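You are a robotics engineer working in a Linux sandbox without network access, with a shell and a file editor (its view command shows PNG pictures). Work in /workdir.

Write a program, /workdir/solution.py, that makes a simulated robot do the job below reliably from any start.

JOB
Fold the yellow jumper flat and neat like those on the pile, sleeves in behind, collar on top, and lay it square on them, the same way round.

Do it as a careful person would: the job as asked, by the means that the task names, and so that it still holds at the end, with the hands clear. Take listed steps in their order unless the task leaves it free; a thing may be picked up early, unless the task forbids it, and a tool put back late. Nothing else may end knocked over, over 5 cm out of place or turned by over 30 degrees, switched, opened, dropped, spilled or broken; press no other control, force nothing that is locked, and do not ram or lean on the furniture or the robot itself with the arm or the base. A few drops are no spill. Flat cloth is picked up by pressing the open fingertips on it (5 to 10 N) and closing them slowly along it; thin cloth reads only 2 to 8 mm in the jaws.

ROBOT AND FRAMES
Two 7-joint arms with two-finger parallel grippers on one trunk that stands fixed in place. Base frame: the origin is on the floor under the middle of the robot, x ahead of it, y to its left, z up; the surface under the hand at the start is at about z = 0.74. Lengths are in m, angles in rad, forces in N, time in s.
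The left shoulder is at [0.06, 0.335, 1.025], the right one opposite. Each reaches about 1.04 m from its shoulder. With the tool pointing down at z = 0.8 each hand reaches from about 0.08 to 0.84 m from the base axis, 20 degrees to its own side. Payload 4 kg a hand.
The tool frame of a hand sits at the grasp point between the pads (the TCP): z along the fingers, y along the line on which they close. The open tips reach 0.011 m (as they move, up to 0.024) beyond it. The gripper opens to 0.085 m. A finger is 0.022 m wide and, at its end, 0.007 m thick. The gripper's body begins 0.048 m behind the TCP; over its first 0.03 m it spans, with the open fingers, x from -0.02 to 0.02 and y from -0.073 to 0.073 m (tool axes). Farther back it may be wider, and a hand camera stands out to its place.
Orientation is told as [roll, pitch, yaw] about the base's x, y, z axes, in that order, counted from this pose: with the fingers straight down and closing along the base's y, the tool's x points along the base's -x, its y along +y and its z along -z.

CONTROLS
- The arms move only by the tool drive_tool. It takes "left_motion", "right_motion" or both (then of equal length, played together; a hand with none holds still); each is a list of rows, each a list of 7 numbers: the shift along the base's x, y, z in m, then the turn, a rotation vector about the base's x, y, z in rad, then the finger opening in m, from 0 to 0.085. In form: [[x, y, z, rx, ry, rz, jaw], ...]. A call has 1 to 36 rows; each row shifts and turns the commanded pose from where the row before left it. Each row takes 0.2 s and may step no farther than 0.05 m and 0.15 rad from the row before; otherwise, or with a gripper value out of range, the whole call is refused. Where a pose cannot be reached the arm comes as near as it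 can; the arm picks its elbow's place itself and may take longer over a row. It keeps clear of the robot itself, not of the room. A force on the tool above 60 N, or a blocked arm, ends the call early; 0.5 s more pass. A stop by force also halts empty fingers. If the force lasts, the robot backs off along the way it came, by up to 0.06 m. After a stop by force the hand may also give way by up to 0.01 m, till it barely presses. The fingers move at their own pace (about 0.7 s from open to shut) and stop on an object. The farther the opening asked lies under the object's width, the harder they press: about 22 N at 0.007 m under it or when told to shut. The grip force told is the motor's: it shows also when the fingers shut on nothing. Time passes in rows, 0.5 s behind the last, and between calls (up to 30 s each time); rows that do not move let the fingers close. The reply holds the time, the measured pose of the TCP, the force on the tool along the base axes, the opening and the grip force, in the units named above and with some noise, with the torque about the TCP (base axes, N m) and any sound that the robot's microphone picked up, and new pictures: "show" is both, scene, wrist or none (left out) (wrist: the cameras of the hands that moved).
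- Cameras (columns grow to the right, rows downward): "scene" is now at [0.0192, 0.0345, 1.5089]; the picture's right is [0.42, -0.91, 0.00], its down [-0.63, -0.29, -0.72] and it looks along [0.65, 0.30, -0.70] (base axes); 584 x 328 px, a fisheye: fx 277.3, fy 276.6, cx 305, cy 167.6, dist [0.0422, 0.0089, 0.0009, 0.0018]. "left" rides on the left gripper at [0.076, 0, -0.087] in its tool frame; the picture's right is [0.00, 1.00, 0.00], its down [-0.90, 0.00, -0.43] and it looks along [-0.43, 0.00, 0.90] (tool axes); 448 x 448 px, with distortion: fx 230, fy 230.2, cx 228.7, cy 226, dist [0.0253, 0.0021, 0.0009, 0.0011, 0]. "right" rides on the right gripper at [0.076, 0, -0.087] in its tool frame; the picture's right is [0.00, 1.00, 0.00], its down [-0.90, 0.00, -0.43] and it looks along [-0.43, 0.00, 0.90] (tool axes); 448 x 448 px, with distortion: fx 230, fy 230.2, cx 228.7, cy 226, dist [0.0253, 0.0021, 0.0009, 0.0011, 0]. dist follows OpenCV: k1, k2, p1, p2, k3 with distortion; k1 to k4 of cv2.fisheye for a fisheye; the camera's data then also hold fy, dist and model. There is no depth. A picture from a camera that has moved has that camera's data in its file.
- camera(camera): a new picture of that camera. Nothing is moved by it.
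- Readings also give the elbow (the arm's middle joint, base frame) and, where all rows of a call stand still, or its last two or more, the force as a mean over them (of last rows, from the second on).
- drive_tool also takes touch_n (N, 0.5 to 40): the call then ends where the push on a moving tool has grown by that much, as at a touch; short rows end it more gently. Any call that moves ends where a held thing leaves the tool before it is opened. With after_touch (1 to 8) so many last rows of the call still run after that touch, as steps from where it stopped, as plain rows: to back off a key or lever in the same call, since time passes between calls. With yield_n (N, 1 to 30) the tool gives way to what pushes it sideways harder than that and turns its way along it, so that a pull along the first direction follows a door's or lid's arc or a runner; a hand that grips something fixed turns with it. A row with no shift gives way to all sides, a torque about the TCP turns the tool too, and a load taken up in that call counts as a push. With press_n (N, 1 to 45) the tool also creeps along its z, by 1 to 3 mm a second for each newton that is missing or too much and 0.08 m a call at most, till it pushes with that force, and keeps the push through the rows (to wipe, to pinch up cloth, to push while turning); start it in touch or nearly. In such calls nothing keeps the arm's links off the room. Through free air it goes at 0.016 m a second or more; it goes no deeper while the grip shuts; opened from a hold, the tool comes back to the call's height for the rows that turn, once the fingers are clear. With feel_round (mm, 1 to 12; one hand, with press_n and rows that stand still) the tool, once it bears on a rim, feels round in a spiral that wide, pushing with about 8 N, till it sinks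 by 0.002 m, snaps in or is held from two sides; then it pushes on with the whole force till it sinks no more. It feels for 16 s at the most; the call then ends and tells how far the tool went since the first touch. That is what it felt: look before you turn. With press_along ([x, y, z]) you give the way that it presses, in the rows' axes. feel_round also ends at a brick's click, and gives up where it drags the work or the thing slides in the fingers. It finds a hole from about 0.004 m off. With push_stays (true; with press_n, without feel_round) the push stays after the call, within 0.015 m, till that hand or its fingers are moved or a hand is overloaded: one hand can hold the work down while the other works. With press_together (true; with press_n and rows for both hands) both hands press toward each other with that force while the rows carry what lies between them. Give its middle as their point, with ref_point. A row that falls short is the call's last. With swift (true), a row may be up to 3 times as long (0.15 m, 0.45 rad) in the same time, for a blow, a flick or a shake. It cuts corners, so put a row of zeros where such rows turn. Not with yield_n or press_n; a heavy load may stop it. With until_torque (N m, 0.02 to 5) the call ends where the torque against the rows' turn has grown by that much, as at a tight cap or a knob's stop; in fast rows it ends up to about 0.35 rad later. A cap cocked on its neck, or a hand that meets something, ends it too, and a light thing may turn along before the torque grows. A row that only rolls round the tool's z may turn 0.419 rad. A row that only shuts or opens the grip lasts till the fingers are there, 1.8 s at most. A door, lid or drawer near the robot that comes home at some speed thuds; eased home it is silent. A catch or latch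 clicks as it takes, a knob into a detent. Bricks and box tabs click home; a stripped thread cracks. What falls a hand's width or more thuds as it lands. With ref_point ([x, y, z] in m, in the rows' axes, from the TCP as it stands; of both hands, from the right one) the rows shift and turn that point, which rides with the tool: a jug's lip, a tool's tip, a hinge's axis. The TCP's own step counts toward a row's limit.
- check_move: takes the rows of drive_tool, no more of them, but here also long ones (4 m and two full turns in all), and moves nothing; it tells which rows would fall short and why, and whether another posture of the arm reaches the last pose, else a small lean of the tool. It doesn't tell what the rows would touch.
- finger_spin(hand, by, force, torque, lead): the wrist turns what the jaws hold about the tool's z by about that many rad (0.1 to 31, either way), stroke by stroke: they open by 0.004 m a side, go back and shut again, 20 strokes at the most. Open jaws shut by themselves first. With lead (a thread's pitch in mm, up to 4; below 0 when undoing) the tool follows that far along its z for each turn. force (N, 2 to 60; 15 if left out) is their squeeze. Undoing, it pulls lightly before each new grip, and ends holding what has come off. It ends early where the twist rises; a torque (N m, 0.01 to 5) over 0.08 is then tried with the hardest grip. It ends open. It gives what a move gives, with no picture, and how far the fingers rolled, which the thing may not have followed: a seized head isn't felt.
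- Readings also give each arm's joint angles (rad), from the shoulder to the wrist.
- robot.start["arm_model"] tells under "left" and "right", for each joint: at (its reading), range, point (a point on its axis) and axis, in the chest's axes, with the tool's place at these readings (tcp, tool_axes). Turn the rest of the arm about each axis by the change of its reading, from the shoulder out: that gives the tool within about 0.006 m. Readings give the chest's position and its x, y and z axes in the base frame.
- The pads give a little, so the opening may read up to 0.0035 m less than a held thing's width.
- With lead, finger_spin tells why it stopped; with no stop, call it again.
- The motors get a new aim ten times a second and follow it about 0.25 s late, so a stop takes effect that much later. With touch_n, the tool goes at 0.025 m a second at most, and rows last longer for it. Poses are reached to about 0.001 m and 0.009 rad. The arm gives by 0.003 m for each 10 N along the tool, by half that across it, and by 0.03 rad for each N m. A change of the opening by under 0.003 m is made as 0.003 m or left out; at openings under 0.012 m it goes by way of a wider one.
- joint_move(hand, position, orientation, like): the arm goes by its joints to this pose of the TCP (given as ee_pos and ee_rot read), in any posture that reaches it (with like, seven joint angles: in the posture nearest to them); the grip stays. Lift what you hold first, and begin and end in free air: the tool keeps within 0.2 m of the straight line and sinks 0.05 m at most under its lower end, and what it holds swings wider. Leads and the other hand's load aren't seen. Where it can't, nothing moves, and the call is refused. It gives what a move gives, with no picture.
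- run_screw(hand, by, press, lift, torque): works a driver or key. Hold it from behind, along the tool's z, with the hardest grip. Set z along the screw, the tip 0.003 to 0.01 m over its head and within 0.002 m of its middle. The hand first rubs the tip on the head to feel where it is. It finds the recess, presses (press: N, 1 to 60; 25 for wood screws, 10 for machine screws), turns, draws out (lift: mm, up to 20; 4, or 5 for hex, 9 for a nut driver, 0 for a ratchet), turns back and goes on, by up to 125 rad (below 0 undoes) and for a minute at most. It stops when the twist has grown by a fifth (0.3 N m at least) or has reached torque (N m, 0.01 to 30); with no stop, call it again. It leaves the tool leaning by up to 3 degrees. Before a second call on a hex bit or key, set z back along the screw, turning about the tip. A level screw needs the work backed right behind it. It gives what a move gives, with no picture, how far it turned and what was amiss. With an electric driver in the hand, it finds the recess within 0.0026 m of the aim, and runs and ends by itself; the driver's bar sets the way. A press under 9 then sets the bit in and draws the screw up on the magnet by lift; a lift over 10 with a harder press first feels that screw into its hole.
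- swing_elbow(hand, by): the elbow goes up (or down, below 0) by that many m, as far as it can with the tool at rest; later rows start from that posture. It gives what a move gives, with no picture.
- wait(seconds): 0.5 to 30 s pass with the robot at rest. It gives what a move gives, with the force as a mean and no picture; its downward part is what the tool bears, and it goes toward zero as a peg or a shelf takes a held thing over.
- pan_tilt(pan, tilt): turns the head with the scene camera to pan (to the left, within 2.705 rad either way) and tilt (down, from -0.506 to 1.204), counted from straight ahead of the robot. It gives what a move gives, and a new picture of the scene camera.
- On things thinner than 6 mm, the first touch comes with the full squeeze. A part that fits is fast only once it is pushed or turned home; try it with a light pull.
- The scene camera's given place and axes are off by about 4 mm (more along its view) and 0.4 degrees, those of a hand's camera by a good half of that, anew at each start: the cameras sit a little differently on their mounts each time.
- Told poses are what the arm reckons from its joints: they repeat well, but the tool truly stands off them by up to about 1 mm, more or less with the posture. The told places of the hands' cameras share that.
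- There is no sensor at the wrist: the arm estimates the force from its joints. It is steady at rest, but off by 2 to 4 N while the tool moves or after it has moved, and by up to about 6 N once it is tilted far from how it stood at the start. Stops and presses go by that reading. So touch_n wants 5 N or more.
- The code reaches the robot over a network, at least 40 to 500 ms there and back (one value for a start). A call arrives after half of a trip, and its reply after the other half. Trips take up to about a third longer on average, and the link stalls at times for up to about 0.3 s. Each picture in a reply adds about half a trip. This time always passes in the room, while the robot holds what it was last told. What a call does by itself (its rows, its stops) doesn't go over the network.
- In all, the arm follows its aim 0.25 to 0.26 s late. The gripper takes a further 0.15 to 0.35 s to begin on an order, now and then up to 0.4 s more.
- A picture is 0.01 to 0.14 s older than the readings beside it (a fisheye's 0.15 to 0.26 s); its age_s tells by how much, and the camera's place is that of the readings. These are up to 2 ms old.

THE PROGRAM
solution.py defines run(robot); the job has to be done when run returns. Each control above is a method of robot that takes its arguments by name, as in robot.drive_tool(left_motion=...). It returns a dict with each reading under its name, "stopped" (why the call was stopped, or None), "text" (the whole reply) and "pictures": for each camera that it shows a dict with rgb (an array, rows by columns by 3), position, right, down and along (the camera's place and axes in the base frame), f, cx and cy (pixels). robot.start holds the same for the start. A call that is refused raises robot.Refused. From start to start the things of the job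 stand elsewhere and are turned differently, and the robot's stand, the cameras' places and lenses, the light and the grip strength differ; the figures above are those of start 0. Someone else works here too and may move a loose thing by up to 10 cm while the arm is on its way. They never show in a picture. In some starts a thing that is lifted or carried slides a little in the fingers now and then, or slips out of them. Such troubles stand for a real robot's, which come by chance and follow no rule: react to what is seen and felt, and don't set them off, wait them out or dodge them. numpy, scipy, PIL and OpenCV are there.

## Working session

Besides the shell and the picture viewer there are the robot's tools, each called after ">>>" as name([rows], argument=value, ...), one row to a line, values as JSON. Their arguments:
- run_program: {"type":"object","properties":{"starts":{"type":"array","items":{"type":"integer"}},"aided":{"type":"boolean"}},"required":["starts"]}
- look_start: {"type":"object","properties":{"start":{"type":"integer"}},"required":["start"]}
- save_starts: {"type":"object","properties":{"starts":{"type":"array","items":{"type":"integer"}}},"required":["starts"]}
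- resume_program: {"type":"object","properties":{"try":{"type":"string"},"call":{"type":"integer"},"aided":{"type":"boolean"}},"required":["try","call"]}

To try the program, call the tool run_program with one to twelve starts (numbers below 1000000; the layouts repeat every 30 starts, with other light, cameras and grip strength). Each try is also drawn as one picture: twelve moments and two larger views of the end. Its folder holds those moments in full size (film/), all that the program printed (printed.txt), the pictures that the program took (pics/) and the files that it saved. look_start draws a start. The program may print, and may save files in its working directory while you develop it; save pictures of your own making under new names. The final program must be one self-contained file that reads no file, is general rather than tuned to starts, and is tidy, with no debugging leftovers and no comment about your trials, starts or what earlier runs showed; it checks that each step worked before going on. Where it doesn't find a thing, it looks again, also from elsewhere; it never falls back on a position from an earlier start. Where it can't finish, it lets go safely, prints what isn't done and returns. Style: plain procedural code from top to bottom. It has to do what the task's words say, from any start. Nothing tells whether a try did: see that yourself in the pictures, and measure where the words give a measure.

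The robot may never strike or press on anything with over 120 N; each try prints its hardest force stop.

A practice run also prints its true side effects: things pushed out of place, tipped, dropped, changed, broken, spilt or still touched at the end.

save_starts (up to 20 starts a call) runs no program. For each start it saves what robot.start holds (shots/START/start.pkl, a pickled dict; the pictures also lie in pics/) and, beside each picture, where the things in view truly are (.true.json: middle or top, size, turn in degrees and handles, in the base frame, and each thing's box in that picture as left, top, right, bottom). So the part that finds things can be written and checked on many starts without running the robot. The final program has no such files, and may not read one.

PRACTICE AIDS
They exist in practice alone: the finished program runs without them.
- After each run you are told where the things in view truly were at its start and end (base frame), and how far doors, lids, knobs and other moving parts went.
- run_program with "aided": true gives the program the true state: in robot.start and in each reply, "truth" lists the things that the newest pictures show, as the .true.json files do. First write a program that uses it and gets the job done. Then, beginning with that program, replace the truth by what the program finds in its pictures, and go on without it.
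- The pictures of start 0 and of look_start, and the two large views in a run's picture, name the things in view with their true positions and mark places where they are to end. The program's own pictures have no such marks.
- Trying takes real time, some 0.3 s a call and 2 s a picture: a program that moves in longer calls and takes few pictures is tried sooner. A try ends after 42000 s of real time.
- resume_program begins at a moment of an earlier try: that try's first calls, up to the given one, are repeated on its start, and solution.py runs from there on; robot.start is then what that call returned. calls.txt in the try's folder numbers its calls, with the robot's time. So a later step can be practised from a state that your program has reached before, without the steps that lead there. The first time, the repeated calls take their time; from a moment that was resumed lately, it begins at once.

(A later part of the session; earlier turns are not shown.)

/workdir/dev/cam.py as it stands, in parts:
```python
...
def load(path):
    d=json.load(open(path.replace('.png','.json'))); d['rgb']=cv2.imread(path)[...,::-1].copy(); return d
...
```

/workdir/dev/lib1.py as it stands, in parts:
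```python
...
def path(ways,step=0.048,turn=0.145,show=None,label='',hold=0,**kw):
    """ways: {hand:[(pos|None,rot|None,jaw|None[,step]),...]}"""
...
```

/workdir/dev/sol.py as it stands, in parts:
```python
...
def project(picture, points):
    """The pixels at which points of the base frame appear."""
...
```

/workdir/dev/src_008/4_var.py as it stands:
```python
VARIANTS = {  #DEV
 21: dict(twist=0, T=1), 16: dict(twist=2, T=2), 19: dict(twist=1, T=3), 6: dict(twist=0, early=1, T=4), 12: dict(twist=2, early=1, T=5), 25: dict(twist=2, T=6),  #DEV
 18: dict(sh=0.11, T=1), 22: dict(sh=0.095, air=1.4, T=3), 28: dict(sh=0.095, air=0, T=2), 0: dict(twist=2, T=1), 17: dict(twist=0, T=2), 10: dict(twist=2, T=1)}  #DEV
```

```bash
cd /workdir; cat dev/src/3_steps.py dev/src/4_var.py
```

```text
# ---------------------------------------------------------------- handling cloth

def holds(hand):
    return job.reply[hand + "_finger_gap"] > 0.0008


def carry(ways, **options):
    """Move hands that hold cloth, and check that they still do."""
    reply = move(ways, **options)
    if not all(holds(hand) for hand in ways):
        raise Setback("the cloth has slipped from the fingers")
    return reply


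def tips_at(point, z, turn):
    """Where the TCP stands, at height z, when the fingertips are over a point."""
    return at(point + 0.018 * turn.apply([0, 0, 1])[:2], z)


def twist_of(hand):
    """How far the wrist is turned from its plain posture."""
    return wrap(yaw_of(job.turn[hand]) - azimuth(hand, job.position[hand]))


def press_down(hands, idle):
    """Bring fingertips that nearly touch to push on the cloth with the force for a pinch."""
    for _ in range(4):
        missing = {hand: PRESS + idle[hand] - job.reply[hand + "_force"][2] for hand in hands}
        if max(map(abs, missing.values())) < 2:
            break
        move({hand: [(job.position[hand] - [0, 0, 1.1 * GIVE * missing[hand]], None, None)] for hand in hands})


def pinch(cloth, grips, opening, least_lean=0.0, one_sided=False, yaws=None, thickness=0.0, tilt=0.0):
    """Pinch up cloth.  grips gives each hand a point and the line to close along.

    With one_sided, the finger that the line points away from stays on the point and the
    other one, lowered by tilt, sweeps the cloth up to it.  Returns the points that were taken.
    """
    hover, lines, points = {}, {}, {}
    for hand, (point, line) in grips.items():
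        yaw = nearest_yaw(heading(line) + np.pi / 2, yaws[hand] if yaws else azimuth(hand, point))
        turn = attitude(hand, at(point + line * (opening / 2 + HAND_LENGTH * tilt), TABLE + 0.07), yaw, least_lean, level=True)
        closing = turn.apply([0, 1, 0])[:2]
        closing *= np.sign(closing @ line)
        lines[hand] = closing * opening / 2 * one_sided
        turn = Rotation.from_rotvec(tilt * at(left_of(closing), 0.0)) * turn
        above = pose(hand, point + lines[hand], 0.14, yaw_of(turn), least_lean, opening)
        halfway = (job.position[hand] + above[0]) / 2
        middle_yaw = azimuth(hand, halfway) + (twist_of(hand) + wrap(yaw_of(turn) - azimuth(hand, point))) / 2
        hover[hand] = [(halfway, attitude(hand, halfway, middle_yaw), opening), above,
                       (tips_at(point + lines[hand], TABLE + 0.07, turn), turn, opening)]
    reply = move(hover, show="wrist")
    ways = {}
    for hand, (point, _) in grips.items():
        points[hand] = point + shift_seen(reply["pictures"][hand], cloth, point)
        z = TABLE + thickness + finger_drop(job.turn[hand], opening) - 0.0005
        ways[hand] = [(tips_at(points[hand] + lines[hand], z + gap, job.turn[hand]), None, None) for gap in (0.012, 0)]
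    move(ways)
    press_down(grips, {hand: reply[hand + "_force"][2] for hand in grips})
    for hand in grips:
        # The tips reach out as they close, and they begin a row later than the arm.
        ways[hand] = [(job.position[hand] + at(-lines[hand] * follow / 3, finger_reach(opening * (1 - follow / 3))
                                               - finger_reach(opening)), None, opening * (1 - shut / 3))
                      for shut, follow in ((1, 0), (2, 1), (3, 2), (3, 3), (3, 3))]
    move(ways)
    move({hand: [(job.position[hand] + [0, 0, 0.012], None, None)] for hand in grips}, show=DEV.show)
    for hand in grips:
        if job.reply[hand + "_finger_force"] < 12 and job.reply[hand + "_finger_gap"] > 0.0045:
            move({hand: [(None, None, 0.003), (None, None, 0.0)]})
    if not all(holds(hand) for hand in grips):
        raise Setback("a pinch took no cloth")
    return points


def set_down(hand, point, yaw, least_lean=0.0, floor=TABLE):
    """The waypoint at which the fingers can open just over a point."""
    turn = attitude(hand, at(point + 0.03 * toward(azimuth(hand, point)), floor + 0.06), yaw, least_lean)
    return tips_at(point, floor + max(finger_drop(turn, 0.03), finger_drop(turn, 0.0)) + 0.003, turn), turn, None


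def let_go(hands, opening=0.04, onward=None):
    """Open the fingers and take the hands up; moving onward first tips a standing pleat over."""
    ways = {}
    for hand in hands:
        start = job.position[hand]
        ways[hand] = [(None, None, opening), (None, None, None), (None, None, None)]
        if onward:
            ways[hand] += [(start + at(far * onward[hand], up), None, None) for far, up in ((0.018, 0.002), (0.036, 0.008))]
            start = ways[hand][-1][0]
        clear = start + [0, 0, max(TRAVEL + 0.01 - start[2], 0.06)] - 0.03 * at(toward(azimuth(hand, start)), 0)
        ways[hand] += [(start + [0, 0, 0.04], None, None), (clear, None, None)]
    move(ways)


def turn_over(cloth, flaps, opening=0.032, least_lean=0.0, yaws=None, floor=TABLE + 0.002, lines=None, swing=0.0):
    """Turn flaps over like pages.  flaps gives each hand a point near an edge and its goal."""
    lines = lines or {hand: unit(point - goal) for hand, (point, goal) in flaps.items()}
    points = pinch(cloth, {hand: (flaps[hand][0], lines[hand]) for hand in flaps}, opening, least_lean, True, yaws, tilt=0.03)
    ways = {}
    for hand, (point, goal) in flaps.items():
        travel, yaw = goal - point, yaw_of(job.turn[hand])
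        ways[hand] = [pose(hand, points[hand] + travel * (1 - np.cos(angle)) / 2,
                           0.032 + 0.4 * np.linalg.norm(travel) * np.sin(angle), yaw + swing * angle / np.pi, least_lean)
                      for angle in (0.7, 1.3, 1.9, 2.5)]
        ways[hand].append(set_down(hand, points[hand] + travel, yaw + swing, least_lean, floor))
    carry(ways, show=DEV.scene)
    let_go(list(flaps), 0.022, {hand: unit(goal - point) for hand, (point, goal) in flaps.items()})


def put_down():
    """After a setback: lower onto free table whatever is still held, and let go."""
    holding = [hand for hand in HANDS if job.opening[hand] == 0 and holds(hand)]
    high = sorted((hand for hand in holding if job.position[hand][2] > TABLE + 0.07), key=lambda h: -job.position[h][2])
    for hand in HANDS:
        if hand not in high[:1] and job.opening[hand] < WIDE_OPEN:
            let_go([hand], 0.05)
            move({hand: [parking(hand)]})
    for hand in high[:1]:
        free = GRID[job.room > min(0.22, job.room.max() - 0.02)]
        point = free[np.argmin(np.linalg.norm(free - job.position[hand][:2], axis=1) + strain(hand, free))]
        here, yaw = job.position[hand][:2], azimuth(hand, point)
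        move({hand: [pose(hand, here, 0.6, azimuth(hand, here)), pose(hand, point, 0.72, yaw), pose(hand, point, 0.09, yaw)]})
        let_go([hand], WIDE_OPEN)


# ---------------------------------------------------------------- opening the jumper

def hanging_length(picture, hand):
    """How far the cloth hangs down from a hand."""
    position = job.position[hand]
    heights = np.arange(TABLE - 0.05, position[2] - 0.15, 0.005)
    across = left_of(unit(position[:2] - picture["position"][:2]))
    points = np.tile(position[:2] + np.outer(np.arange(-0.1, 0.1, 0.003), across), (len(heights), 1, 1))
    seen = (sort_colours(colours(picture, points, heights[:, None], True)) == CLOTH).sum(1) >= 3
    seen = ndimage.binary_opening(seen, np.ones(10))
    return position[2] - (heights[np.argmax(seen)] if seen.any() else heights[-1])


def pinch_ends(cloth, ends, side):
    """Pinch across narrow ends, and note how each hand is turned to its end."""
    yaws = {}
    for hand, (tip, axis) in ends.items():
        most = 0.9 * (distance(hand, tip) < 0.68)
        yaws[hand] = azimuth(hand, tip) + np.clip(wrap(heading(side * axis) - azimuth(hand, tip)), -most, most)
    pinch(cloth, {hand: (spot(end, 0, -0.02), left_of(end[1])) for hand, end in ends.items()}, 0.056, yaws=yaws)
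    job.end_yaw.update({hand: yaw_of(job.turn[hand]) - heading(end[1]) for hand, end in ends.items()})


def take_lowest_end(holder, side):
    """Let the jumper hang from one hand, trail its lowest end on the table and take that with the other.

    Returns the length that hung.
    """
    taker = OTHER[holder]
    trail = place_for_trail(taker)
    start, over = job.position[holder][:2], spot(trail, 0, 0.02)
    yaw = azimuth(holder, over)
    carry({holder: [pose(holder, start, 0.15, yaw_of(job.turn[holder])), pose(holder, (start + over) / 2, 0.32, yaw),
                    pose(holder, over, 0.45, yaw)]})
    carry({holder: [pose(holder, over, height, yaw) for height in (0.55, 0.66, 0.77)]}, step=0.03)
    lengths = [hanging_length(scene_picture(), holder) for _ in range(4)]
    length = min(np.mean(lengths), 0.72)
    log("length", np.array(lengths))  #DEV
    ahead = [spot(trail, 0, v) for v in (0.04, 0.2, 0.34)]
    heights = [length - 0.01, length - 0.13, max(length - 0.26, 0.15)]
    carry({holder: [pose(holder, point, height, azimuth(holder, point)) for point, height in zip(ahead, heights)]})
    cloth = find_cloth([scene_picture()])
    u, v = local(trail, cloth.points) if cloth else np.ones((2, 1))
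    v = v + (abs(u) > 0.15)
    if not -0.15 < v.min() < 0.18:
        raise Setback("the trailing end does not show")
    end = end_of(cloth, cloth.points[np.argmin(v)])
    log("end", end, local(trail, end[0]))  #DEV
    pinch_ends(cloth, {taker: end}, side)
    return length


def lay_by_cuffs(half, side):
    """Stretch the jumper between its cuffs and lay it down doubled, its top half underneath."""
    place = place_for_folding(side)
    path = [(half - 0.1, 0.05, 0.42), (half, -0.08, 0.42), (half, -0.08, 0.335), (half, 0.14, 0.14), (half, 0.25, 0.06)]
    ways = {}
    for hand in HANDS:
        sign, here = side * SIGN[hand], job.position[hand]
        cuff = spot(place, sign * (half - 0.005), CUFF[1])
        along_sleeve = heading(cuff - spot(place, sign * ARMHOLE[0], ARMHOLE[1]))
        twist = np.clip(wrap(along_sleeve + job.end_yaw[hand] - azimuth(hand, cuff)), -2.0, 2.0)
        ways[hand] = [pose(hand, here[:2], max(here[2] - TABLE, 0.2), yaw_of(job.turn[hand]))]
        for (u, v, height), turn in zip(path, [(twist_of(hand) + twist) / 2] + [twist] * 4):
            point = spot(place, sign * u, v)
            ways[hand].append(pose(hand, point, height, azimuth(hand, point) + turn))
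        ways[hand].append(set_down(hand, cuff, azimuth(hand, cuff) + twist))
    carry({hand: way[:3] for hand, way in ways.items()}, show=DEV.scene)
    carry({hand: way[3:] for hand, way in ways.items()}, show=DEV.scene)
    let_go(HANDS, 0.05)
    job.middle = spot(place, 0, 0.12)


def open_by_cuffs(cloth, hand, end, side):
    """Take one end, pass from lowest end to lowest end until both cuffs are held, and lay them out."""
    pinch_ends(cloth, {hand: end}, side)
    for _ in range(3):
        length = take_lowest_end(hand, side)
        if length > 0.6:
            return lay_by_cuffs(DEV.V.get("half", 0.32), side)
        move({hand: [pose(hand, job.position[hand][:2], 0.12, yaw_of(job.turn[hand]))]})
        move({hand: [(None, None, WIDE_OPEN), parking(hand)]})
        hand = OTHER[hand]
    raise Setback("the cuffs were not found")


def pair_at(frame, u, v):
    """For each hand, the side of the frame on which it works when both work at u and v."""
    side = max((1, -1), key=lambda s: arm_gap(spot(frame, s * u, v), spot(frame, -s * u, v)))
    return {hand: side * SIGN[hand] for hand in HANDS}


def inward_yaws(frame, sides):
    return {hand: heading(-sides[hand] * left_of(frame[1])) for hand in HANDS}


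def open_out(cloth, hem, length):
    """Turn the lower half of the doubled jumper over, so that it lies at full length."""
    sides = pair_at(hem, 0.1, 0)
    flaps = {hand: (spot(hem, side * 0.1, -0.024), spot(hem, side * 0.102, 0.012 - 2 * length)) for hand, side in sides.items()}
    turn_over(cloth, flaps, 0.034, 0.3, inward_yaws(hem, sides), TABLE)


def lay_out():
    """Bring the jumper to lie flat and face down with its sleeves out.  Returns its map and its frame."""
    side = 1 if job.pile[1] @ unit(job.pile[0]) > 0 else -1
    for _ in range(DEV.V.get("rounds", 5)):
        try:
            cloth = look()
            hem = find_hem(cloth)
            if hem is not None:
                body, length = find_body(cloth, hem)
                face_up = cloth.white.sum() * CELL ** 2 > 0.002
                log("body", body, length, "white", cloth.white.sum() * CELL ** 2)  #DEV
                spread = all(find_cuff(cloth, (spot(hem, 0, -0.06), -hem[1]) if length < 0.26 else body, s) for s in (1, -1))
                if spread and not face_up and length > 0.3:
                    return cloth, body, length
                if spread and not face_up and 0.14 < length < 0.26:
                    open_out(cloth, hem, length)
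                    continue
            end = find_tip(cloth)
            open_by_cuffs(cloth, "left" if end[0][1] > cloth.points[:, 1].mean() else "right", end, side)
        except Setback as setback:
            print(setback); log("SETBACK", setback)
            put_down()
    raise Setback("the jumper does not lie flat")


# ---------------------------------------------------------------- folding

def hand_for(*points):
    return min(HANDS, key=lambda hand: sum(strain(hand, point) + 0.1 * distance(hand, point) for point in points))


def hands_for(first, second):
    """The hands for two flaps (point, goal) that are turned together, or None if they cannot be."""
    options = []
    for flaps in (dict(zip(HANDS, (first, second))), dict(zip(HANDS, (second, first)))):
        wrists = {hand: [point + HAND_LENGTH * attitude(hand, at(point, TABLE + 0.07), nearest_yaw(heading(flap[0] - flap[1]) + np.pi / 2, azimuth(hand, point)), level=True).apply([0, 0, 1])[:2] for point in flap] for hand, flap in flaps.items()}
        gap = min(arm_gap(*points) for points in zip(*wrists.values()))
        effort = max(strain(hand, point) for hand in HANDS for point in flaps[hand])
        options.append((gap if effort < 0.8 else 0, flaps))
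    gap, flaps = max(options, key=lambda option: option[0])
    log('together', gap); return flaps if gap > 0.125 else None


def edge_flap(cloth, body, side, v, bite=0.023):
    """The point near the side's edge at v, and where it lands when the side is folded in."""
    edge = min(edge_along(cloth, spot(body, 0, v), side * left_of(body[1])), CHEST_HALF + 0.008)
    log("edge", side, v, edge)  #DEV
    return spot(body, side * (edge - bite), v), spot(body, side * (2 * FOLD - edge + bite - 0.002), v)


def cuff_flap(cloth, body, side, goal):
    cuff = find_cuff(cloth, body, side)
    if cuff is None:
        raise Setback("a cuff does not show")
    log("cuff", side, local(body, cuff[0]), local((0 * body[0], body[1]), cuff[1]))  #DEV
    return spot(cuff, 0, -0.028), spot(body, side * goal[0], goal[1]), cuff[1]


def flip_sleeve(cloth, body, side, goal, root):
    """Turn a sleeve over onto the back; root is where its armhole then lies."""
    grip, goal, axis = cuff_flap(cloth, body, side, goal)
    swing = wrap(heading(goal - spot(body, side * root, ARMHOLE[1])) - heading(-axis))
    hand = hand_for(grip, goal)
    turn_over(cloth, {hand: (grip, goal)}, 0.038, yaws={hand: azimuth(hand, goal) - swing / 2}, lines={hand: axis}, swing=swing,
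              floor=TABLE + 0.003)


def fold_flaps(cloth, body, side, levels, together):
    flaps = together and hands_for(*[edge_flap(cloth, body, side, v) for v in levels])
    if flaps:
        turn_over(cloth, flaps)
        return look(0.42)
    for v in levels:
        flap = edge_flap(cloth, body, side, v)
        turn_over(cloth, {hand_for(*flap): flap})
        cloth = look(0.42)
    return cloth


def fold_sides(cloth, body, length):
    """Fold the sleeves and both sides onto the back, to the width of the pile."""
    kind, hem = DEV.V.get("V", 2), length - 0.02
    if kind in (2, 3):
        for side in (1, -1):
            flip_sleeve(cloth, body, side, (-0.03, 0.275), ARMHOLE[0])
            cloth = look(0.42)
    for side in (1, -1):
        if kind == 1:
            flip_sleeve(cloth, body, side, (-0.085, 0.295), 0.045)
            cloth = fold_flaps(look(0.42), body, side, [hem], False)
        elif kind == 6:
            cloth = fold_flaps(cloth, body, side, [hem], False)
            flip_sleeve(cloth, body, side, (-0.065, 0.315), 0.045)
            cloth = look(0.42)
        else:
            cloth = fold_flaps(cloth, body, side, [0.075, hem] if kind != 3 else [hem, 0.075], kind != 2)
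        if kind == 4:
            flip_sleeve(cloth, body, side, (-0.035, 0.31), 0.045)
            cloth = look(0.42)
        if kind == 5:
            grip, goal, axis = cuff_flap(cloth, body, side, (0.035, 0.315))
            hand, swing = hand_for(grip, goal), wrap(heading(body[1]) - heading(axis))
            pinch(cloth, {hand: (grip, axis)}, 0.038, one_sided=True, tilt=0.03)
            yaw = yaw_of(job.turn[hand])
            carry({hand: [pose(hand, (grip + goal) / 2, 0.1, yaw + swing / 2), pose(hand, goal, 0.06, yaw + swing),
                          set_down(hand, goal, yaw + swing, floor=TABLE + 0.004)]})
            let_go([hand], 0.03)
            cloth = look(0.42)
    return cloth


def fold_in_half(cloth, body):
    """Bring the shoulders over onto the hem.  Returns the frame of the packet's middle."""
    middle = (spot(body, 0, LENGTH / 2), body[1])
    top, hem = (np.median([edge_along(cloth, spot(middle, u, 0), s * body[1]) for u in (-0.04, 0, 0.04)]) for s in (-1, 1))
    crease, sides = (hem - top) / 2, pair_at(body, 0.066, 0)
    flaps = {}
    for hand, side in sides.items():
        v = 0.025 - edge_along(cloth, spot(middle, side * 0.066, 0), -body[1])
        flaps[hand] = spot(middle, side * 0.066, v), spot(middle, side * 0.066, 2 * crease - v + 0.004)
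    log("top", top, "hem", hem, flaps)  #DEV
    turn_over(cloth, flaps, 0.034, DEV.V.get("lean", PAIR_LEAN), inward_yaws(body, sides), TABLE + 0.005)
    job.middle = spot(middle, 0, (crease + hem) / 2)
    return job.middle, body[1]


def measure_packet(cloth, packet):
    """The frame of the packet's middle, and its width and length."""
    middle, sides, angle = cv2.minAreaRect(cloth.points.astype(np.float32))
    turn = wrap(4 * (np.radians(angle) - heading(packet[1]))) / 4
    frame = (np.array(middle), toward(heading(packet[1]) + turn))
    size = np.ptp(local(frame, cloth.points), axis=1)
    log("packet", frame, size, "fill", len(cloth.points) * CELL ** 2 / size.prod())  #DEV
    return frame, size


def lay_on_pile(cloth, packet):
    """Take the packet by its collar end, through all layers, and lay it on the pile."""
    packet, size = measure_packet(cloth, packet)
    kind, axis, sides = DEV.V.get("T", 1), packet[1], pair_at(packet, 0.06, 0.08)
    if kind in (1, 2):
        bite = 0.03 if kind == 1 else 0.026
        grips = {hand: (spot(packet, side * 0.062, edge_along(cloth, spot(packet, side * 0.062, 0), axis) - bite), axis)
                 for hand, side in sides.items()}
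        lean = DEV.V.get("lean", PAIR_LEAN)
        points = pinch(cloth, grips, 0.042, lean, kind == 1, inward_yaws(packet, sides), 0.004, 0.1 * (kind == 1))
    else:
        grips, v, lean = {}, size[1] / 2 - 0.035, 0.0
        for hand, side in sides.items():
            edge = edge_along(cloth, spot(packet, 0, v), side * left_of(axis))
            grips[hand] = spot(packet, side * (edge - (0.03 if kind == 3 else 0.02)), v), side * left_of(axis)
        points = pinch(cloth, grips, 0.042, 0.0, kind == 3, None, 0.004, 0.14)
    turn, height = wrap(heading(job.pile[1]) - heading(axis)), PILE_TOP - TABLE
    ways = {}
    for hand, point in points.items():
        u, v = local(packet, point)
        yaw, drop = yaw_of(job.turn[hand]), v + size[1] / 2
        ways[hand] = [pose(hand, spot(packet, u, v - 0.03), 0.09, yaw, lean), pose(hand, spot(packet, u, v - 0.08), height + 0.2, yaw, lean),
                      pose(hand, spot(job.pile, u, -0.085), height + 0.2, yaw + turn, lean),
                      pose(hand, spot(job.pile, u, -0.075), height + drop + 0.015, yaw + turn, lean),
                      pose(hand, spot(job.pile, u, v - 0.045), height + 0.085, yaw + turn, lean),
                      set_down(hand, spot(job.pile, u, v), yaw + turn, lean, PILE_TOP + 0.002)]
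        if kind > 2:
            apart = Rotation.from_rotvec(0.14 * sides[hand] * at(-toward(heading(axis) + turn / 2), 0))
            for i, pitch in enumerate((0.3, 0.6, 0.6, 0.6, 0.45, 0.2)):
                position, _, _ = ways[hand][i]
                ways[hand][i] = position + [0, 0, 0.003], apart * attitude(hand, position, yaw + turn * (i > 1), pitch), None
    carry({hand: way[:3] for hand, way in ways.items()}, show=DEV.scene)
    carry({hand: way[3:] for hand, way in ways.items()}, show=DEV.show)
    let_go(HANDS, 0.04)


def run(robot):
    job.robot, job.position, job.turn, job.end_yaw = robot, {}, {}, {}
    job.opening = {hand: WIDE_OPEN for hand in HANDS}
    take_readings(robot.start)
    job.middle = (job.position["left"][:2] + job.position["right"][:2]) / 2
    DEV.V = variant(robot); DEV.show, DEV.scene = "wrist", "scene"; log(DEV.V)  #DEV
    survey()
    try:
        cloth, body, length = lay_out()
        cloth = fold_sides(cloth, body, length)
        packet = fold_in_half(cloth, body)
        cloth = look(0.35, TABLE + 0.01)
        measure_pile(job.pile[0])
        lay_on_pile(cloth, packet)
    except Setback as setback:
        print(setback); log("SETBACK", setback)
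        put_down()
    park()
    picture_from_above(job.pile[0], 0.3)
    park()
    print("real", round(time.time() - DEV.t0))  #DEV


VARIANTS = {  #DEV
 21: dict(V=1, T=1), 16: dict(V=2, T=2), 19: dict(V=3, T=3), 6: dict(V=4, T=4), 12: dict(V=5, T=1, lean=0.5), 25: dict(V=6, T=3),  #DEV
 18: dict(V=3, T=1, half=0.33), 22: dict(V=4, T=3, half=0.33), 28: dict(V=1, T=4, half=0.33), 1: dict(V=2, T=1), 17: dict(V=3, T=3), 10: dict(V=5, T=2, half=0.31)}  #DEV
```

```bash
cd /workdir; cat dev/z.py dev/pin.py dev/m.py; ls runs | tr '\n' ' '; ls runs/009_start22 | tr '\n' ' '; ls runs/009_start22/film; nproc; free -g
```

```text
#!/usr/bin/env python3
# z.py out run cols half px start:n ... : zoomed top views, turned into the body frame, with a 5 cm grid of ticks
import sys,glob,re,cv2,numpy as np; sys.path.insert(0,'/workdir/dev'); import cam
out,run,cols,half,px=sys.argv[1],sys.argv[2],int(sys.argv[3]),float(sys.argv[4]),int(sys.argv[5]); ims=[]
for a in sys.argv[6:]:
    s,n,*o=a.split(':'); d=f'runs/{run}_start{s}'; p=cam.load(glob.glob(f'{d}/{int(n):03d}_*.png')[0]); log=open(d+'/log.txt').read()
    num=lambda l:np.array([float(x) for x in re.findall(r'-?\d+\.\d*',l)])
    if o and o[0]=='p': b=num([l for l in log.split('\n') if l.startswith('pile')][-1]); c=b[:2]; z=.805; v0=0
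    else:
        head=log[:log.index('pic %03d_'%int(n))+600]; b=num([l for l in head.split('\n') if l.startswith('body')][-1]); v0=float(o[0]) if o else .18; c=b[:2]+v0*b[2:4]; z=.746+.008*(v0>.2)
    ax=b[2:4]; lf=np.array([-ax[1],ax[0]]); t=np.linspace(half,-half,px); V,U=np.meshgrid(t,t,indexing='ij'); P=c+V[...,None]*ax+U[...,None]*lf
    uv=cam.project(p,np.dstack([P,V*0+z])).astype(np.float32); im=cv2.remap(p['rgb'],uv[...,0],uv[...,1],cv2.INTER_CUBIC)[...,::-1].copy()
    im=cv2.convertScaleAbs(im,alpha=140/max(np.median(im[...,1]),60)); k=lambda x:int((half-x)/2/half*(px-1))
    for x in np.arange(-.4,.41,.05): cv2.line(im,(k(x),px-1),(k(x),px-(14 if abs(x)<.01 else 6)),(255,255,255),1); cv2.line(im,(0,k(x-v0)),(14 if abs(x)<.01 else 6,k(x-v0)),(255,255,255),1)
    for x in (-.092,.092):
        for y in range(0,px,12): cv2.line(im,(k(x),y),(k(x),y+2),(255,0,0),1)
    cv2.putText(im,s+' '+n,(16,12),0,.45,(0,0,255),1); ims.append(im)
ims+=[ims[0]*0]*(-len(ims)%cols); cv2.imwrite(out,np.vstack([np.hstack(ims[i:i+cols]) for i in range(0,len(ims),cols)]))
import re,sys
run=sys.argv[1]
for s in sys.argv[2].split(','):
    L=[l for l in open(f'runs/{run}_start{s}/log.txt').read().split('\n') if not l.startswith('  pic')]; out=[]
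    g=lambda x:re.findall(r'\| (\w) \[([^\]]*)\] err (\S+) F\[([^\]]*)\] gap (\S+)',x)
    for i,l in enumerate(L):
        if l.startswith('shift') and not L[i+1].startswith(('shift','SETB')):
            j=i+2
            while L[j].startswith('press'): j+=1
            if not g(L[j+1]) or not L[j+1].startswith('pinch'): out.append('X'); continue
            out.append('%d:'%(j-i-2)+'+'.join('%s'%(b[4]) for a,b in zip(g(L[j-1]),g(L[j+1]))))
    print(s,' '.join(out))
#!/usr/bin/env python3
# montage: m.py out cols scale files...
import sys,cv2,numpy as np,os
out,cols,sc=sys.argv[1],int(sys.argv[2]),float(sys.argv[3])
ims=[]
for f in sys.argv[4:]:
    im=cv2.imread(f); im=cv2.resize(im,None,fx=sc,fy=sc,interpolation=cv2.INTER_CUBIC if sc>1 else cv2.INTER_AREA)
    p=f.split('/'); cv2.putText(im,(p[1] if len(p)>2 else '')+' '+p[-1][:-4],(3,14),0,0.45,(0,0,255),1); ims.append(im)
H=max(i.shape[0] for i in ims);W=max(i.shape[1] for i in ims)
ims=[cv2.copyMakeBorder(i,0,H-i.shape[0],0,W-i.shape[1],0) for i in ims]
ims+=[ims[0]*0]*(-len(ims)%cols)
cv2.imwrite(out,np.vstack([np.hstack(ims[i:i+cols]) for i in range(0,len(ims),cols)]))
002_start1 004_start1 005_start1 005_start16 005_start19 005_start21 006_start1 006_start10 006_start12 006_start16 006_start18 006_start19 006_start2 006_start21 006_start22 006_start28 006_start6 006_start7 007_start1 007_start10 007_start12 007_start16 007_start18 007_start19 007_start2 007_start21 007_start22 007_start28 007_start6 007_start7 008_start0 008_start10 008_start12 008_start16 008_start17 008_start18 008_start19 008_start21 008_start22 008_start25 008_start28 008_start6 009_start1 009_start10 009_start12 009_start16 009_start17 009_start18 009_start19 009_start21 009_start22 009_start25 009_start28 009_start6 001_survey_scene.json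 001_survey_scene.png 002_measure_pile_right.json 002_measure_pile_right.png 003_look_scene.json 003_look_scene.png 004_cloth.npz 004_look_right.json 004_look_right.png 005_pinch_right.json 005_pinch_right.png 006_pinch_right.json 006_pinch_right.png 007_take_lowest_end_scene.json 007_take_lowest_end_scene.png 008_take_lowest_end_scene.json 008_take_lowest_end_scene.png 009_take_lowest_end_scene.json 009_take_lowest_end_scene.png 010_take_lowest_end_scene.json 010_take_lowest_end_scene.png 011_take_lowest_end_scene.json 011_take_lowest_end_scene.png 012_pinch_left.json 012_pinch_left.png 013_pinch_left.json 013_pinch_left.png 014_lay_by_cuffs_scene.json 014_lay_by_cuffs_scene.png 015_lay_by_cuffs_scene.json 015_lay_by_cuffs_scene.png 016_look_scene.json 016_look_scene.png 017_cloth.npz 017_look_left.json 017_look_left.png 018_pinch_right.json 018_pinch_right.png 019_pinch_left.json 019_pinch_left.png 020_pinch_right.json 020_pinch_right.png 021_pinch_left.json 021_pinch_left.png 022_turn_over_scene.json 022_turn_over_scene.png 023_look_scene.json 023_look_scene.png 024_cloth.npz 024_look_left.json 024_look_left.png 025_pinch_left.json 025_pinch_left.png 026_pinch_left.json 026_pinch_left.png 027_turn_over_scene.json 027_turn_over_scene.png 028_look_scene.json 028_look_scene.png 029_cloth.npz 029_look_left.json 029_look_left.png 030_pinch_left.json 030_pinch_left.png 031_pinch_left.json 031_pinch_left.png 032_turn_over_scene.json 032_turn_over_scene.png 033_look_scene.json 033_look_scene.png 034_cloth.npz 034_look_left.json 034_look_left.png 035_pinch_left.json 035_pinch_left.png 036_pinch_left.json 036_pinch_left.png 037_turn_over_scene.json 037_turn_over_scene.png 038_look_scene.json 038_look_scene.png 039_cloth.npz 039_look_left.json 039_look_left.png 040_pinch_right.json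 040_pinch_right.png 041_pinch_left.json 041_pinch_left.png 042_pinch_right.json 042_pinch_right.png 043_pinch_left.json 043_pinch_left.png 044_turn_over_scene.json 044_turn_over_scene.png 045_look_scene.json 045_look_scene.png 046_cloth.npz 046_look_left.json 046_look_left.png 047_pinch_left.json 047_pinch_left.png 048_pinch_left.json 048_pinch_left.png 049_turn_over_scene.json 049_turn_over_scene.png 050_look_scene.json 050_look_scene.png 051_cloth.npz 051_look_left.json 051_look_left.png 052_pinch_right.json 052_pinch_right.png 053_pinch_left.json 053_pinch_left.png 054_pinch_right.json 054_pinch_right.png 055_pinch_left.json 055_pinch_left.png 056_turn_over_scene.json 056_turn_over_scene.png 057_look_scene.json 057_look_scene.png 058_cloth.npz 058_look_left.json 058_look_left.png 059_measure_pile_right.json 059_measure_pile_right.png 060_pinch_right.json 060_pinch_right.png 061_pinch_left.json 061_pinch_left.png 062_pinch_right.json 062_pinch_right.png 063_pinch_left.json 063_pinch_left.png 064_lay_on_pile_scene.json 064_lay_on_pile_scene.png 065_lay_on_pile_right.json 065_lay_on_pile_right.png 066_lay_on_pile_left.json 066_lay_on_pile_left.png 067_run_right.json 067_run_right.png calls.txt film film.png log.txt pics printed.txt solution.py 00_0s.png
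01_25s.png
02_58s.png
03_88s.png
04_120s.png
05_151s.png
06_205s.png
07_252s.png
08_286s.png
09_309s.png
10_346s.png
11_401s.png
2
               total        used        free      shared  buff/cache   available
Mem:               3           0           3           0           0           3
Swap:              0           0           0
```

```bash
cd /workdir; python3 dev/z.py dev/a.png 009 4 0.24 400 22:24 22:29 22:34 22:39 22:46 22:51 22:58:0.27 22:2:p 6:51 6:58:0.27 6:67:p 12:58:0.27 2>&1 | tail -3; ls runs/009_start6 | grep -v json | tail -22 | tr '\n' ' '; ls runs/009_start12 | grep png | tail -20 | tr '\n' ' '
```

```text
054_pinch_right.png 055_pinch_left.png 056_turn_over_scene.png 057_look_scene.png 058_cloth.npz 058_look_left.png 059_measure_pile_right.png 060_pinch_right.png 061_pinch_left.png 062_pinch_right.png 063_pinch_left.png 064_lay_on_pile_scene.png 065_lay_on_pile_right.png 066_lay_on_pile_left.png 067_run_right.png calls.txt film film.png log.txt pics printed.txt solution.py 050_pinch_right.png 051_look_scene.png 052_look_left.png 053_pinch_right.png 054_pinch_left.png 055_pinch_right.png 056_pinch_left.png 057_turn_over_scene.png 058_look_scene.png 059_look_left.png 060_measure_pile_right.png 061_pinch_right.png 062_pinch_left.png 063_pinch_right.png 064_pinch_left.png 065_lay_on_pile_scene.png 066_lay_on_pile_right.png 067_lay_on_pile_left.png 068_run_right.png film.png 
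```

View /workdir/dev/a.png

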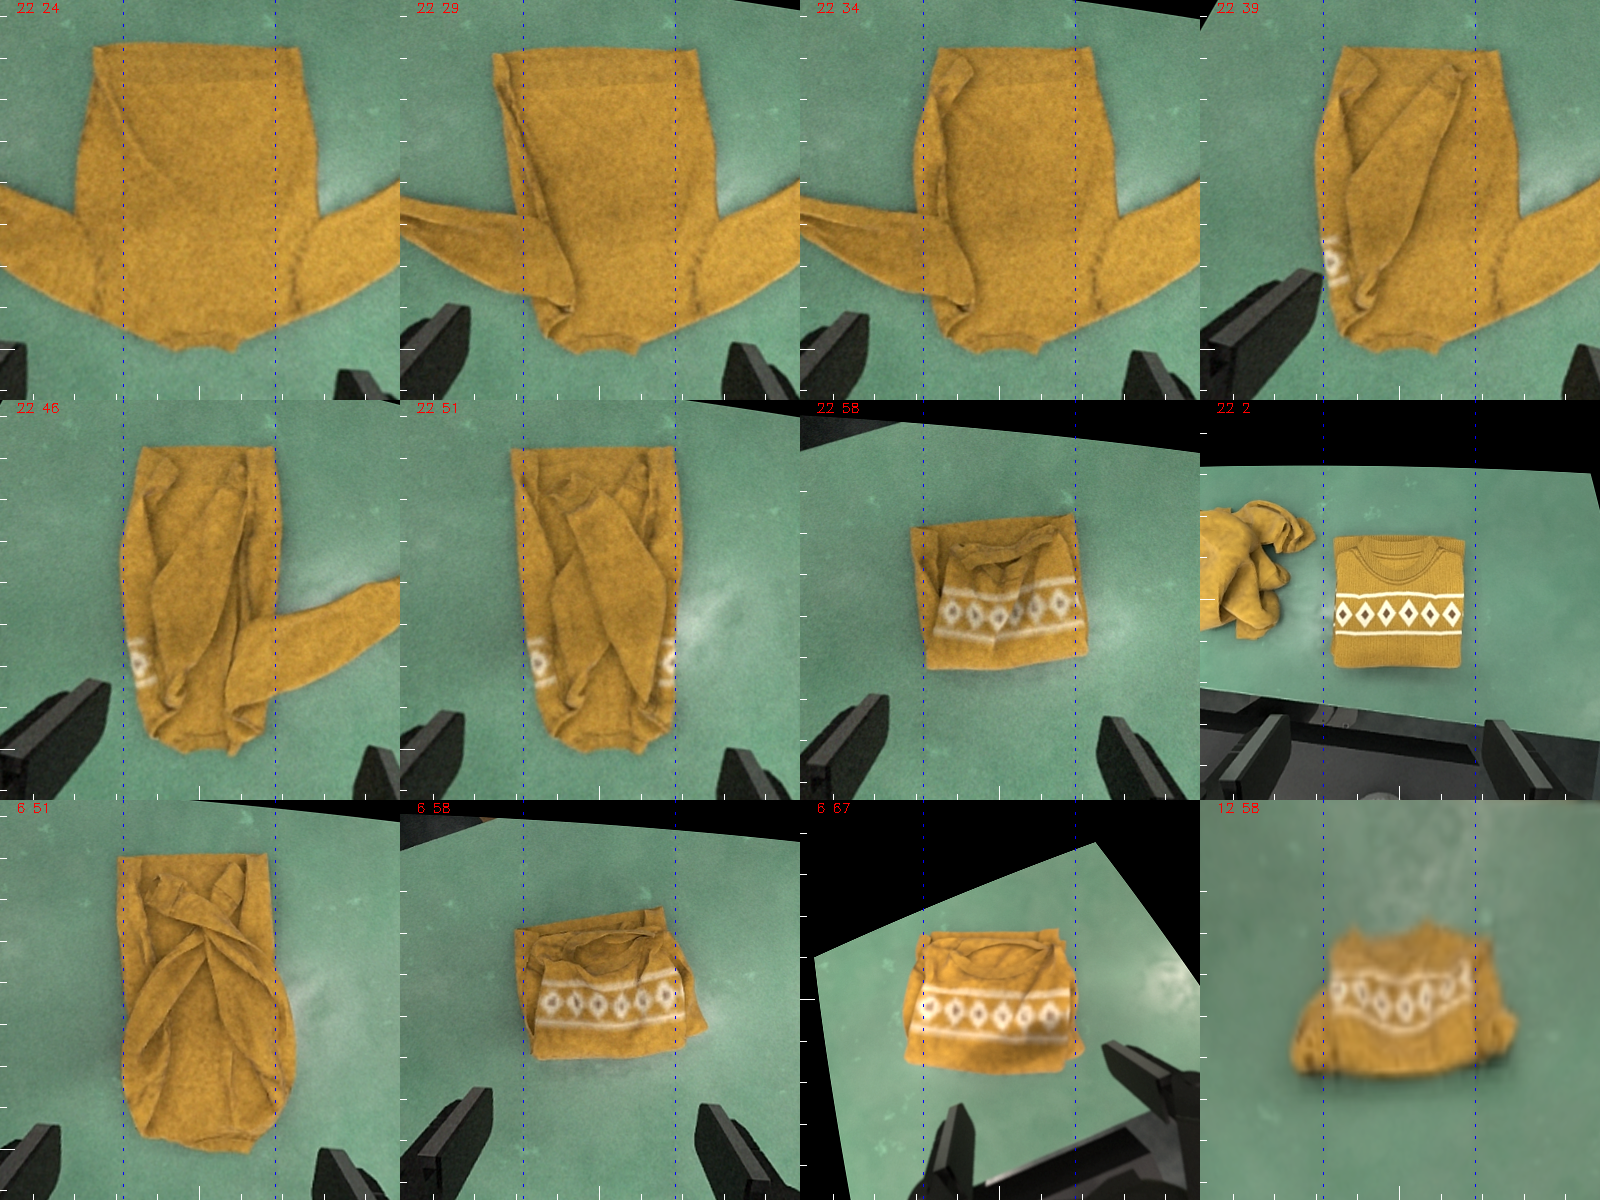

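```bash
cd /workdir; ls shots | tr '\n' ' '; ls shots/22 shots/22/pics 2>/dev/null; python3 - <<'E'
import json,glob
for s in (22,6,1):
    for f in glob.glob(f'shots/{s}/pics/*scene*.true.json'):
        d=json.load(open(f)); print(s, json.dumps(d)[:1800])
E
cat runs/009_start22/002_measure_pile_right.json; grep -h '^pile' runs/009_start22/log.txt; cat runs/009_start22/printed.txt
```

```text
0 1 10 11 12 13 14 15 16 17 18 19 2 20 21 22 23 24 25 26 27 28 29 3 4 5 6 7 8 9 shots/22:
pics
start.pkl

shots/22/pics:
000_left.json
000_left.png
000_left.true.json
000_right.json
000_right.png
000_right.true.json
000_scene.json
000_scene.png
000_scene.true.json
22 {"time_s": 0.0, "things": [{"name": "yellow jumper", "centre": [0.408, -0.068, 0.764], "corners": [[0.304, -0.115, 0.742], [0.474, -0.175, 0.742], [0.487, -0.029, 0.742], [0.371, 0.007, 0.753]], "top_z": 0.828, "own_corners": [[0.433, 0.027, 0.745], [0.486, -0.164, 0.743], [0.427, -0.113, 0.749], [0.353, -0.066, 0.743]], "lies_open": 0.2, "neck": [0.476, -0.052, 0.741], "box": [221, 126, 287, 187]}, {"name": "folded yellow jumper", "centre": [0.385, -0.313, 0.778], "size": [0.184, 0.183, 0.026], "yaw": -82.0, "tilt": 0, "foot_top_z": [0.766, 0.791], "box": [288, 97, 367, 162]}, {"name": "folded yellow jumper", "centre": [0.387, -0.299, 0.753], "size": [0.184, 0.183, 0.026], "yaw": -85.0, "tilt": 0, "foot_top_z": [0.739, 0.767], "box": [286, 123, 363, 164]}]}
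6 {"time_s": 0.0, "things": [{"name": "yellow jumper", "centre": [0.471, 0.032, 0.764], "corners": [[0.415, 0.093, 0.753], [0.385, -0.042, 0.742], [0.564, -0.053, 0.742], [0.536, 0.091, 0.742]], "top_z": 0.828, "own_corners": [[0.469, 0.13, 0.745], [0.572, -0.039, 0.743], [0.502, -0.006, 0.749], [0.418, 0.018, 0.743]], "lies_open": 0.2, "neck": [0.532, 0.066, 0.741], "box": [174, 257, 244, 322]}, {"name": "folded yellow jumper", "centre": [0.471, -0.343, 0.778], "size": [0.184, 0.183, 0.026], "yaw": -113.0, "tilt": 0, "foot_top_z": [0.766, 0.791], "box": [287, 221, 345, 267]}, {"name": "folded yellow jumper", "centre": [0.474, -0.339, 0.753], "size": [0.184, 0.183, 0.026], "yaw": -116.0, "tilt": 0, "foot_top_z": [0.739, 0.767], "box": [285, 227, 340, 268]}]}
1 {"time_s": 0.0, "things": [{"name": "yellow jumper", "centre": [0.569, 0.179, 0.764], "corners": [[0.459, 0.15, 0.742], [0.616, 0.062, 0.742], [0.654, 0.204, 0.742], [0.546, 0.258, 0.753]], "top_z": 0.828, "own_corners": [[0.61, 0.268, 0.745], [0.63, 0.071, 0.743], [0.581, 0.131, 0.748], [0.516, 0.19, 0.743]], "lies_open": 0.2, "neck": [0.639, 0.183, 0.741], "box": [229, 122, 290, 177]}, {"name": "folded yellow jumper", "centre": [0.511, -0.242, 0.778], "size": [0.184, 0.183, 0.026], "yaw": -87.0, "tilt": 0, "foot_top_z": [0.766, 0.791], "box": [352, 137, 412, 184]}, {"name": "folded yellow jumper", "centre": [0.516, -0.234, 0.753], "size": [0.184, 0.183, 0.026], "yaw": -90.0, "tilt": 0, "foot_top_z": [0.739, 0.767], "box": [349, 141, 406, 185]}]}
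{"position": [0.367, -0.3007, 1.1189], "right": [0.1135, -0.9935, 0.0058], "down": [-0.964, -0.1088, 0.2425], "along": [-0.2403, -0.0332, -0.9701], "f": 230.0, "cx": 228.7, "cy": 226.0, "fy": 230.2, "dist": [0.0253, 0.0021, 0.0009, 0.0011, 0.0], "model": "radial", "age_s": 0.032}pile (array([ 0.387, -0.312]), array([0.992, 0.127]))
pile (array([ 0.388, -0.312]), array([0.991, 0.132]))
real 3471
```

```bash
cd /workdir; python3 - <<'E'
import sys,cv2,numpy as np,glob,json; sys.path.insert(0,'dev'); import cam
ims=[]
for s in (22,6,1,12):
    p=cam.load(glob.glob(f'runs/009_start{s}/002_*.png')[0])
    T=json.load(open(f'shots/{s}/pics/000_scene.true.json'))['things']; t=[x for x in T if x['name'].startswith('folded')][0]
    c=np.array(t['centre'][:2]); a=np.radians(t['yaw']+90); ax=np.array([np.cos(a),np.sin(a)]); lf=np.array([-ax[1],ax[0]])
    half=.13;px=390;tt=np.linspace(half,-half,px); V,U=np.meshgrid(tt,tt,indexing='ij'); P=c+V[...,None]*ax+U[...,None]*lf
    uv=cam.project(p,np.dstack([P,V*0+.789])).astype(np.float32); im=cv2.remap(p['rgb'],uv[...,0],uv[...,1],cv2.INTER_CUBIC)[...,::-1].copy()
    k=lambda x:int((half-x)/2/half*(px-1)); cv2.rectangle(im,(k(.092),k(.0915)),(k(-.092),k(-.0915)),(255,0,0),1); ims.append(im)
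top=np.hstack(ims)
a=cv2.imread('runs/009_start22/001_survey_scene.png'); b=cv2.imread('runs/009_start6/067_run_right.png')
import os
print(os.listdir('runs/009_start6/film'))
f=cv2.imread('runs/009_start6/film.png'); print(f.shape)
cv2.imwrite('dev/a.png',top)
E
```

```text
['09_308s.png', '01_24s.png', '08_283s.png', '02_57s.png', '07_248s.png', '00_0s.png', '10_359s.png', '05_142s.png', '04_109s.png', '11_390s.png', '06_195s.png', '03_80s.png']
(1000, 1280, 3)
```

View /workdir/dev/a.png

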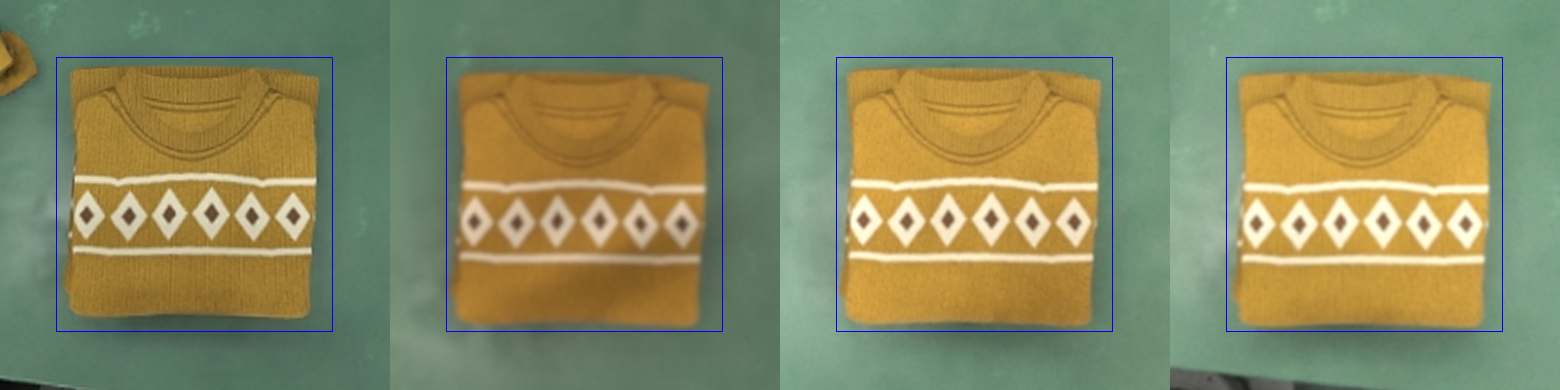

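View /workdir/runs/009_start6/film.png

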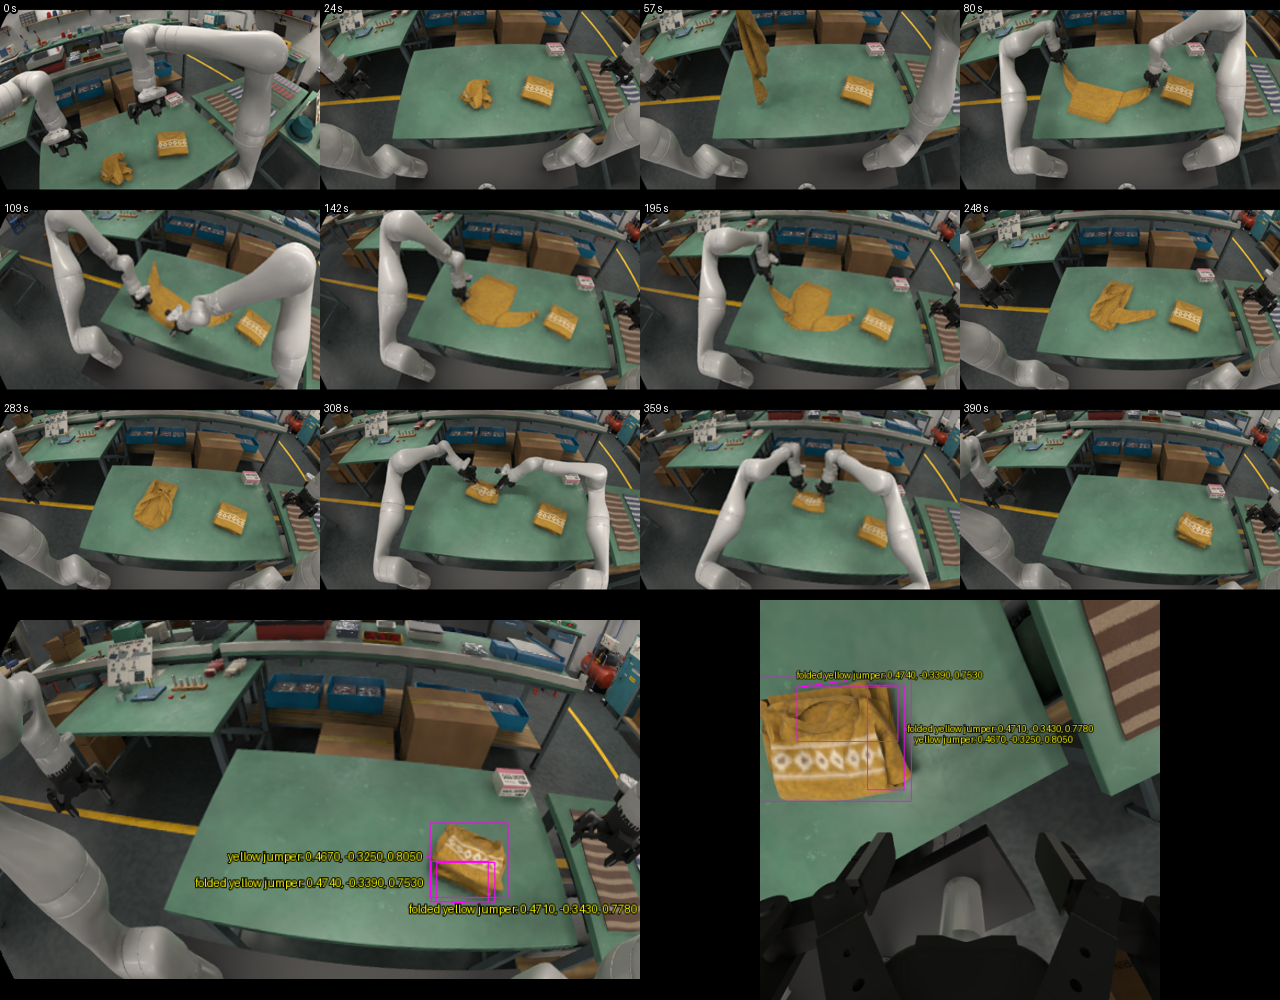

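```bash
cd /workdir; for s in 21 16 19 25 18 28 1 10 6 12; do echo $s $(ls runs/009_start$s | grep -E 'look_(left|right).png' | cut -c1-3); done; python3 dev/pin.py 009 21,16,19,6,12,25,18,22,28,1,17,10
```

```text
21 004 017 024 029 034 039 044 051
16 005 019 027 032 037 042 047 052 057
19 004 017 024 029 034 039 044 049 054
25 004 017 024 029 034 039 044
18 004 017 024 029 034 039 044 049 054 061
28 004 017 024
1 004 017 024 029 034 039 044 049 054 061
10 004 017 024 029 034 038 043 048 052 059
6 004 017 024 029 034 039 046 051 058
12 004 017 024 029 034 038 043 048 052 059
21 3:5.3/38 2:4.6/38 2:1.9/38+4.6/7 2:2.7/38 3:3.0/6 3:3.0/38 4:2.7/4 2:1.9/38+2.3/38 4:4.2/38+1.9/38
16 2:5.9/8 2:6.8/3 3:3.1/3+1.9/22 0:4.3/22 1:5.9/2 1:3.1/2 4:2.5/22 2:3.7/22 4:4.0/3 2:0.3/22+2.8/6
19 4:4.8/43 2:3.9/9 2:2.1/42+2.3/5 3:4.8/6 3:4.4/5 4:3.2/9 2:2.8/4 3:3.2/10 2:3.7/9 2:0.0/35+2.3/9
6 3:6.1/9 2:4.2/22 3:2.7/3+2.3/22 2:3.4/7 3:3.4/4 3:4.2/22 4:3.4/5+2.3/22 3:3.0/22 2:3.0/22+1.9/22 4:8.0/14+6.1/8
12 3:6.5/12 2:6.8/6 2:2.9/3+3.2/3 1:3.2/7 4:4.0/3 2:4.0/6 2:3.2/6 4:2.0/7 3:2.3/22 3:1.6/22+2.9/22 4:2.3/5+3.6/22
25 2:5.6/26 3:3.9/39 2:2.5/13+2.0/40 4:3.1/8 4:2.5/40 2:2.8/8 2:4.8/8 2:2.0/15+0.0/32
18 3:5.1/26 2:4.3/8 3:3.9/6+3.1/6 2:2.7/39 1:3.1/43 3:3.5/7 2:2.3/6 2:3.5/11 3:4.3/12 2:1.6/43+2.0/43 4:3.5/10+2.3/8
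22 3:6.8/9 4:4.7/10 4:2.1/37+2.3/6 1:2.1/37 3:3.1/7 2:3.6/11 3:3.6/9+3.6/8 4:2.3/36 2:2.9/6+2.1/37 4:3.9/11+3.1/8
28 4:5.4/16 2:4.8/23 2:3.1/4+2.7/6 4:0.0/19
1 2:4.7/43 1:4.3/44 3:1.5/44+2.8/7 4:4.7/7 4:3.7/44 2:1.9/44 4:2.8/8 2:4.3/44 3:2.8/15 3:1.5/44+2.8/5 4:1.5/43+3.7/18
17 1:5.1/38 2:3.5/38 2:5.6/25 4:2.9/4+1.9/38 0:3.2/37 2:3.2/38 4:2.4/38+3.2/8 2:2.9/4+2.9/7 1:1.9/38+0.0/31
10 1:6.7/6 3:4.3/41 2:2.9/8+2.9/4 1:3.1/14 4:3.1/5 4:2.9/41 2:3.6/9 4:2.9/7 4:4.3/4 3:2.9/8+1.7/41 4:5.5/7+2.9/35
```

```bash
cd /workdir; python3 dev/z.py dev/a.png 009 6 0.22 266 6:24 6:29 6:34 6:39 6:46 6:51 12:24 12:29 12:34 12:38 12:43 12:48 10:24 10:29 10:34 10:38 10:43 10:48 18:24 18:34 18:39 18:44 18:49 18:54 16:27 16:37 16:42 16:47 16:52 16:57 2>&1 | tail -3
```

```text
(no output)
```

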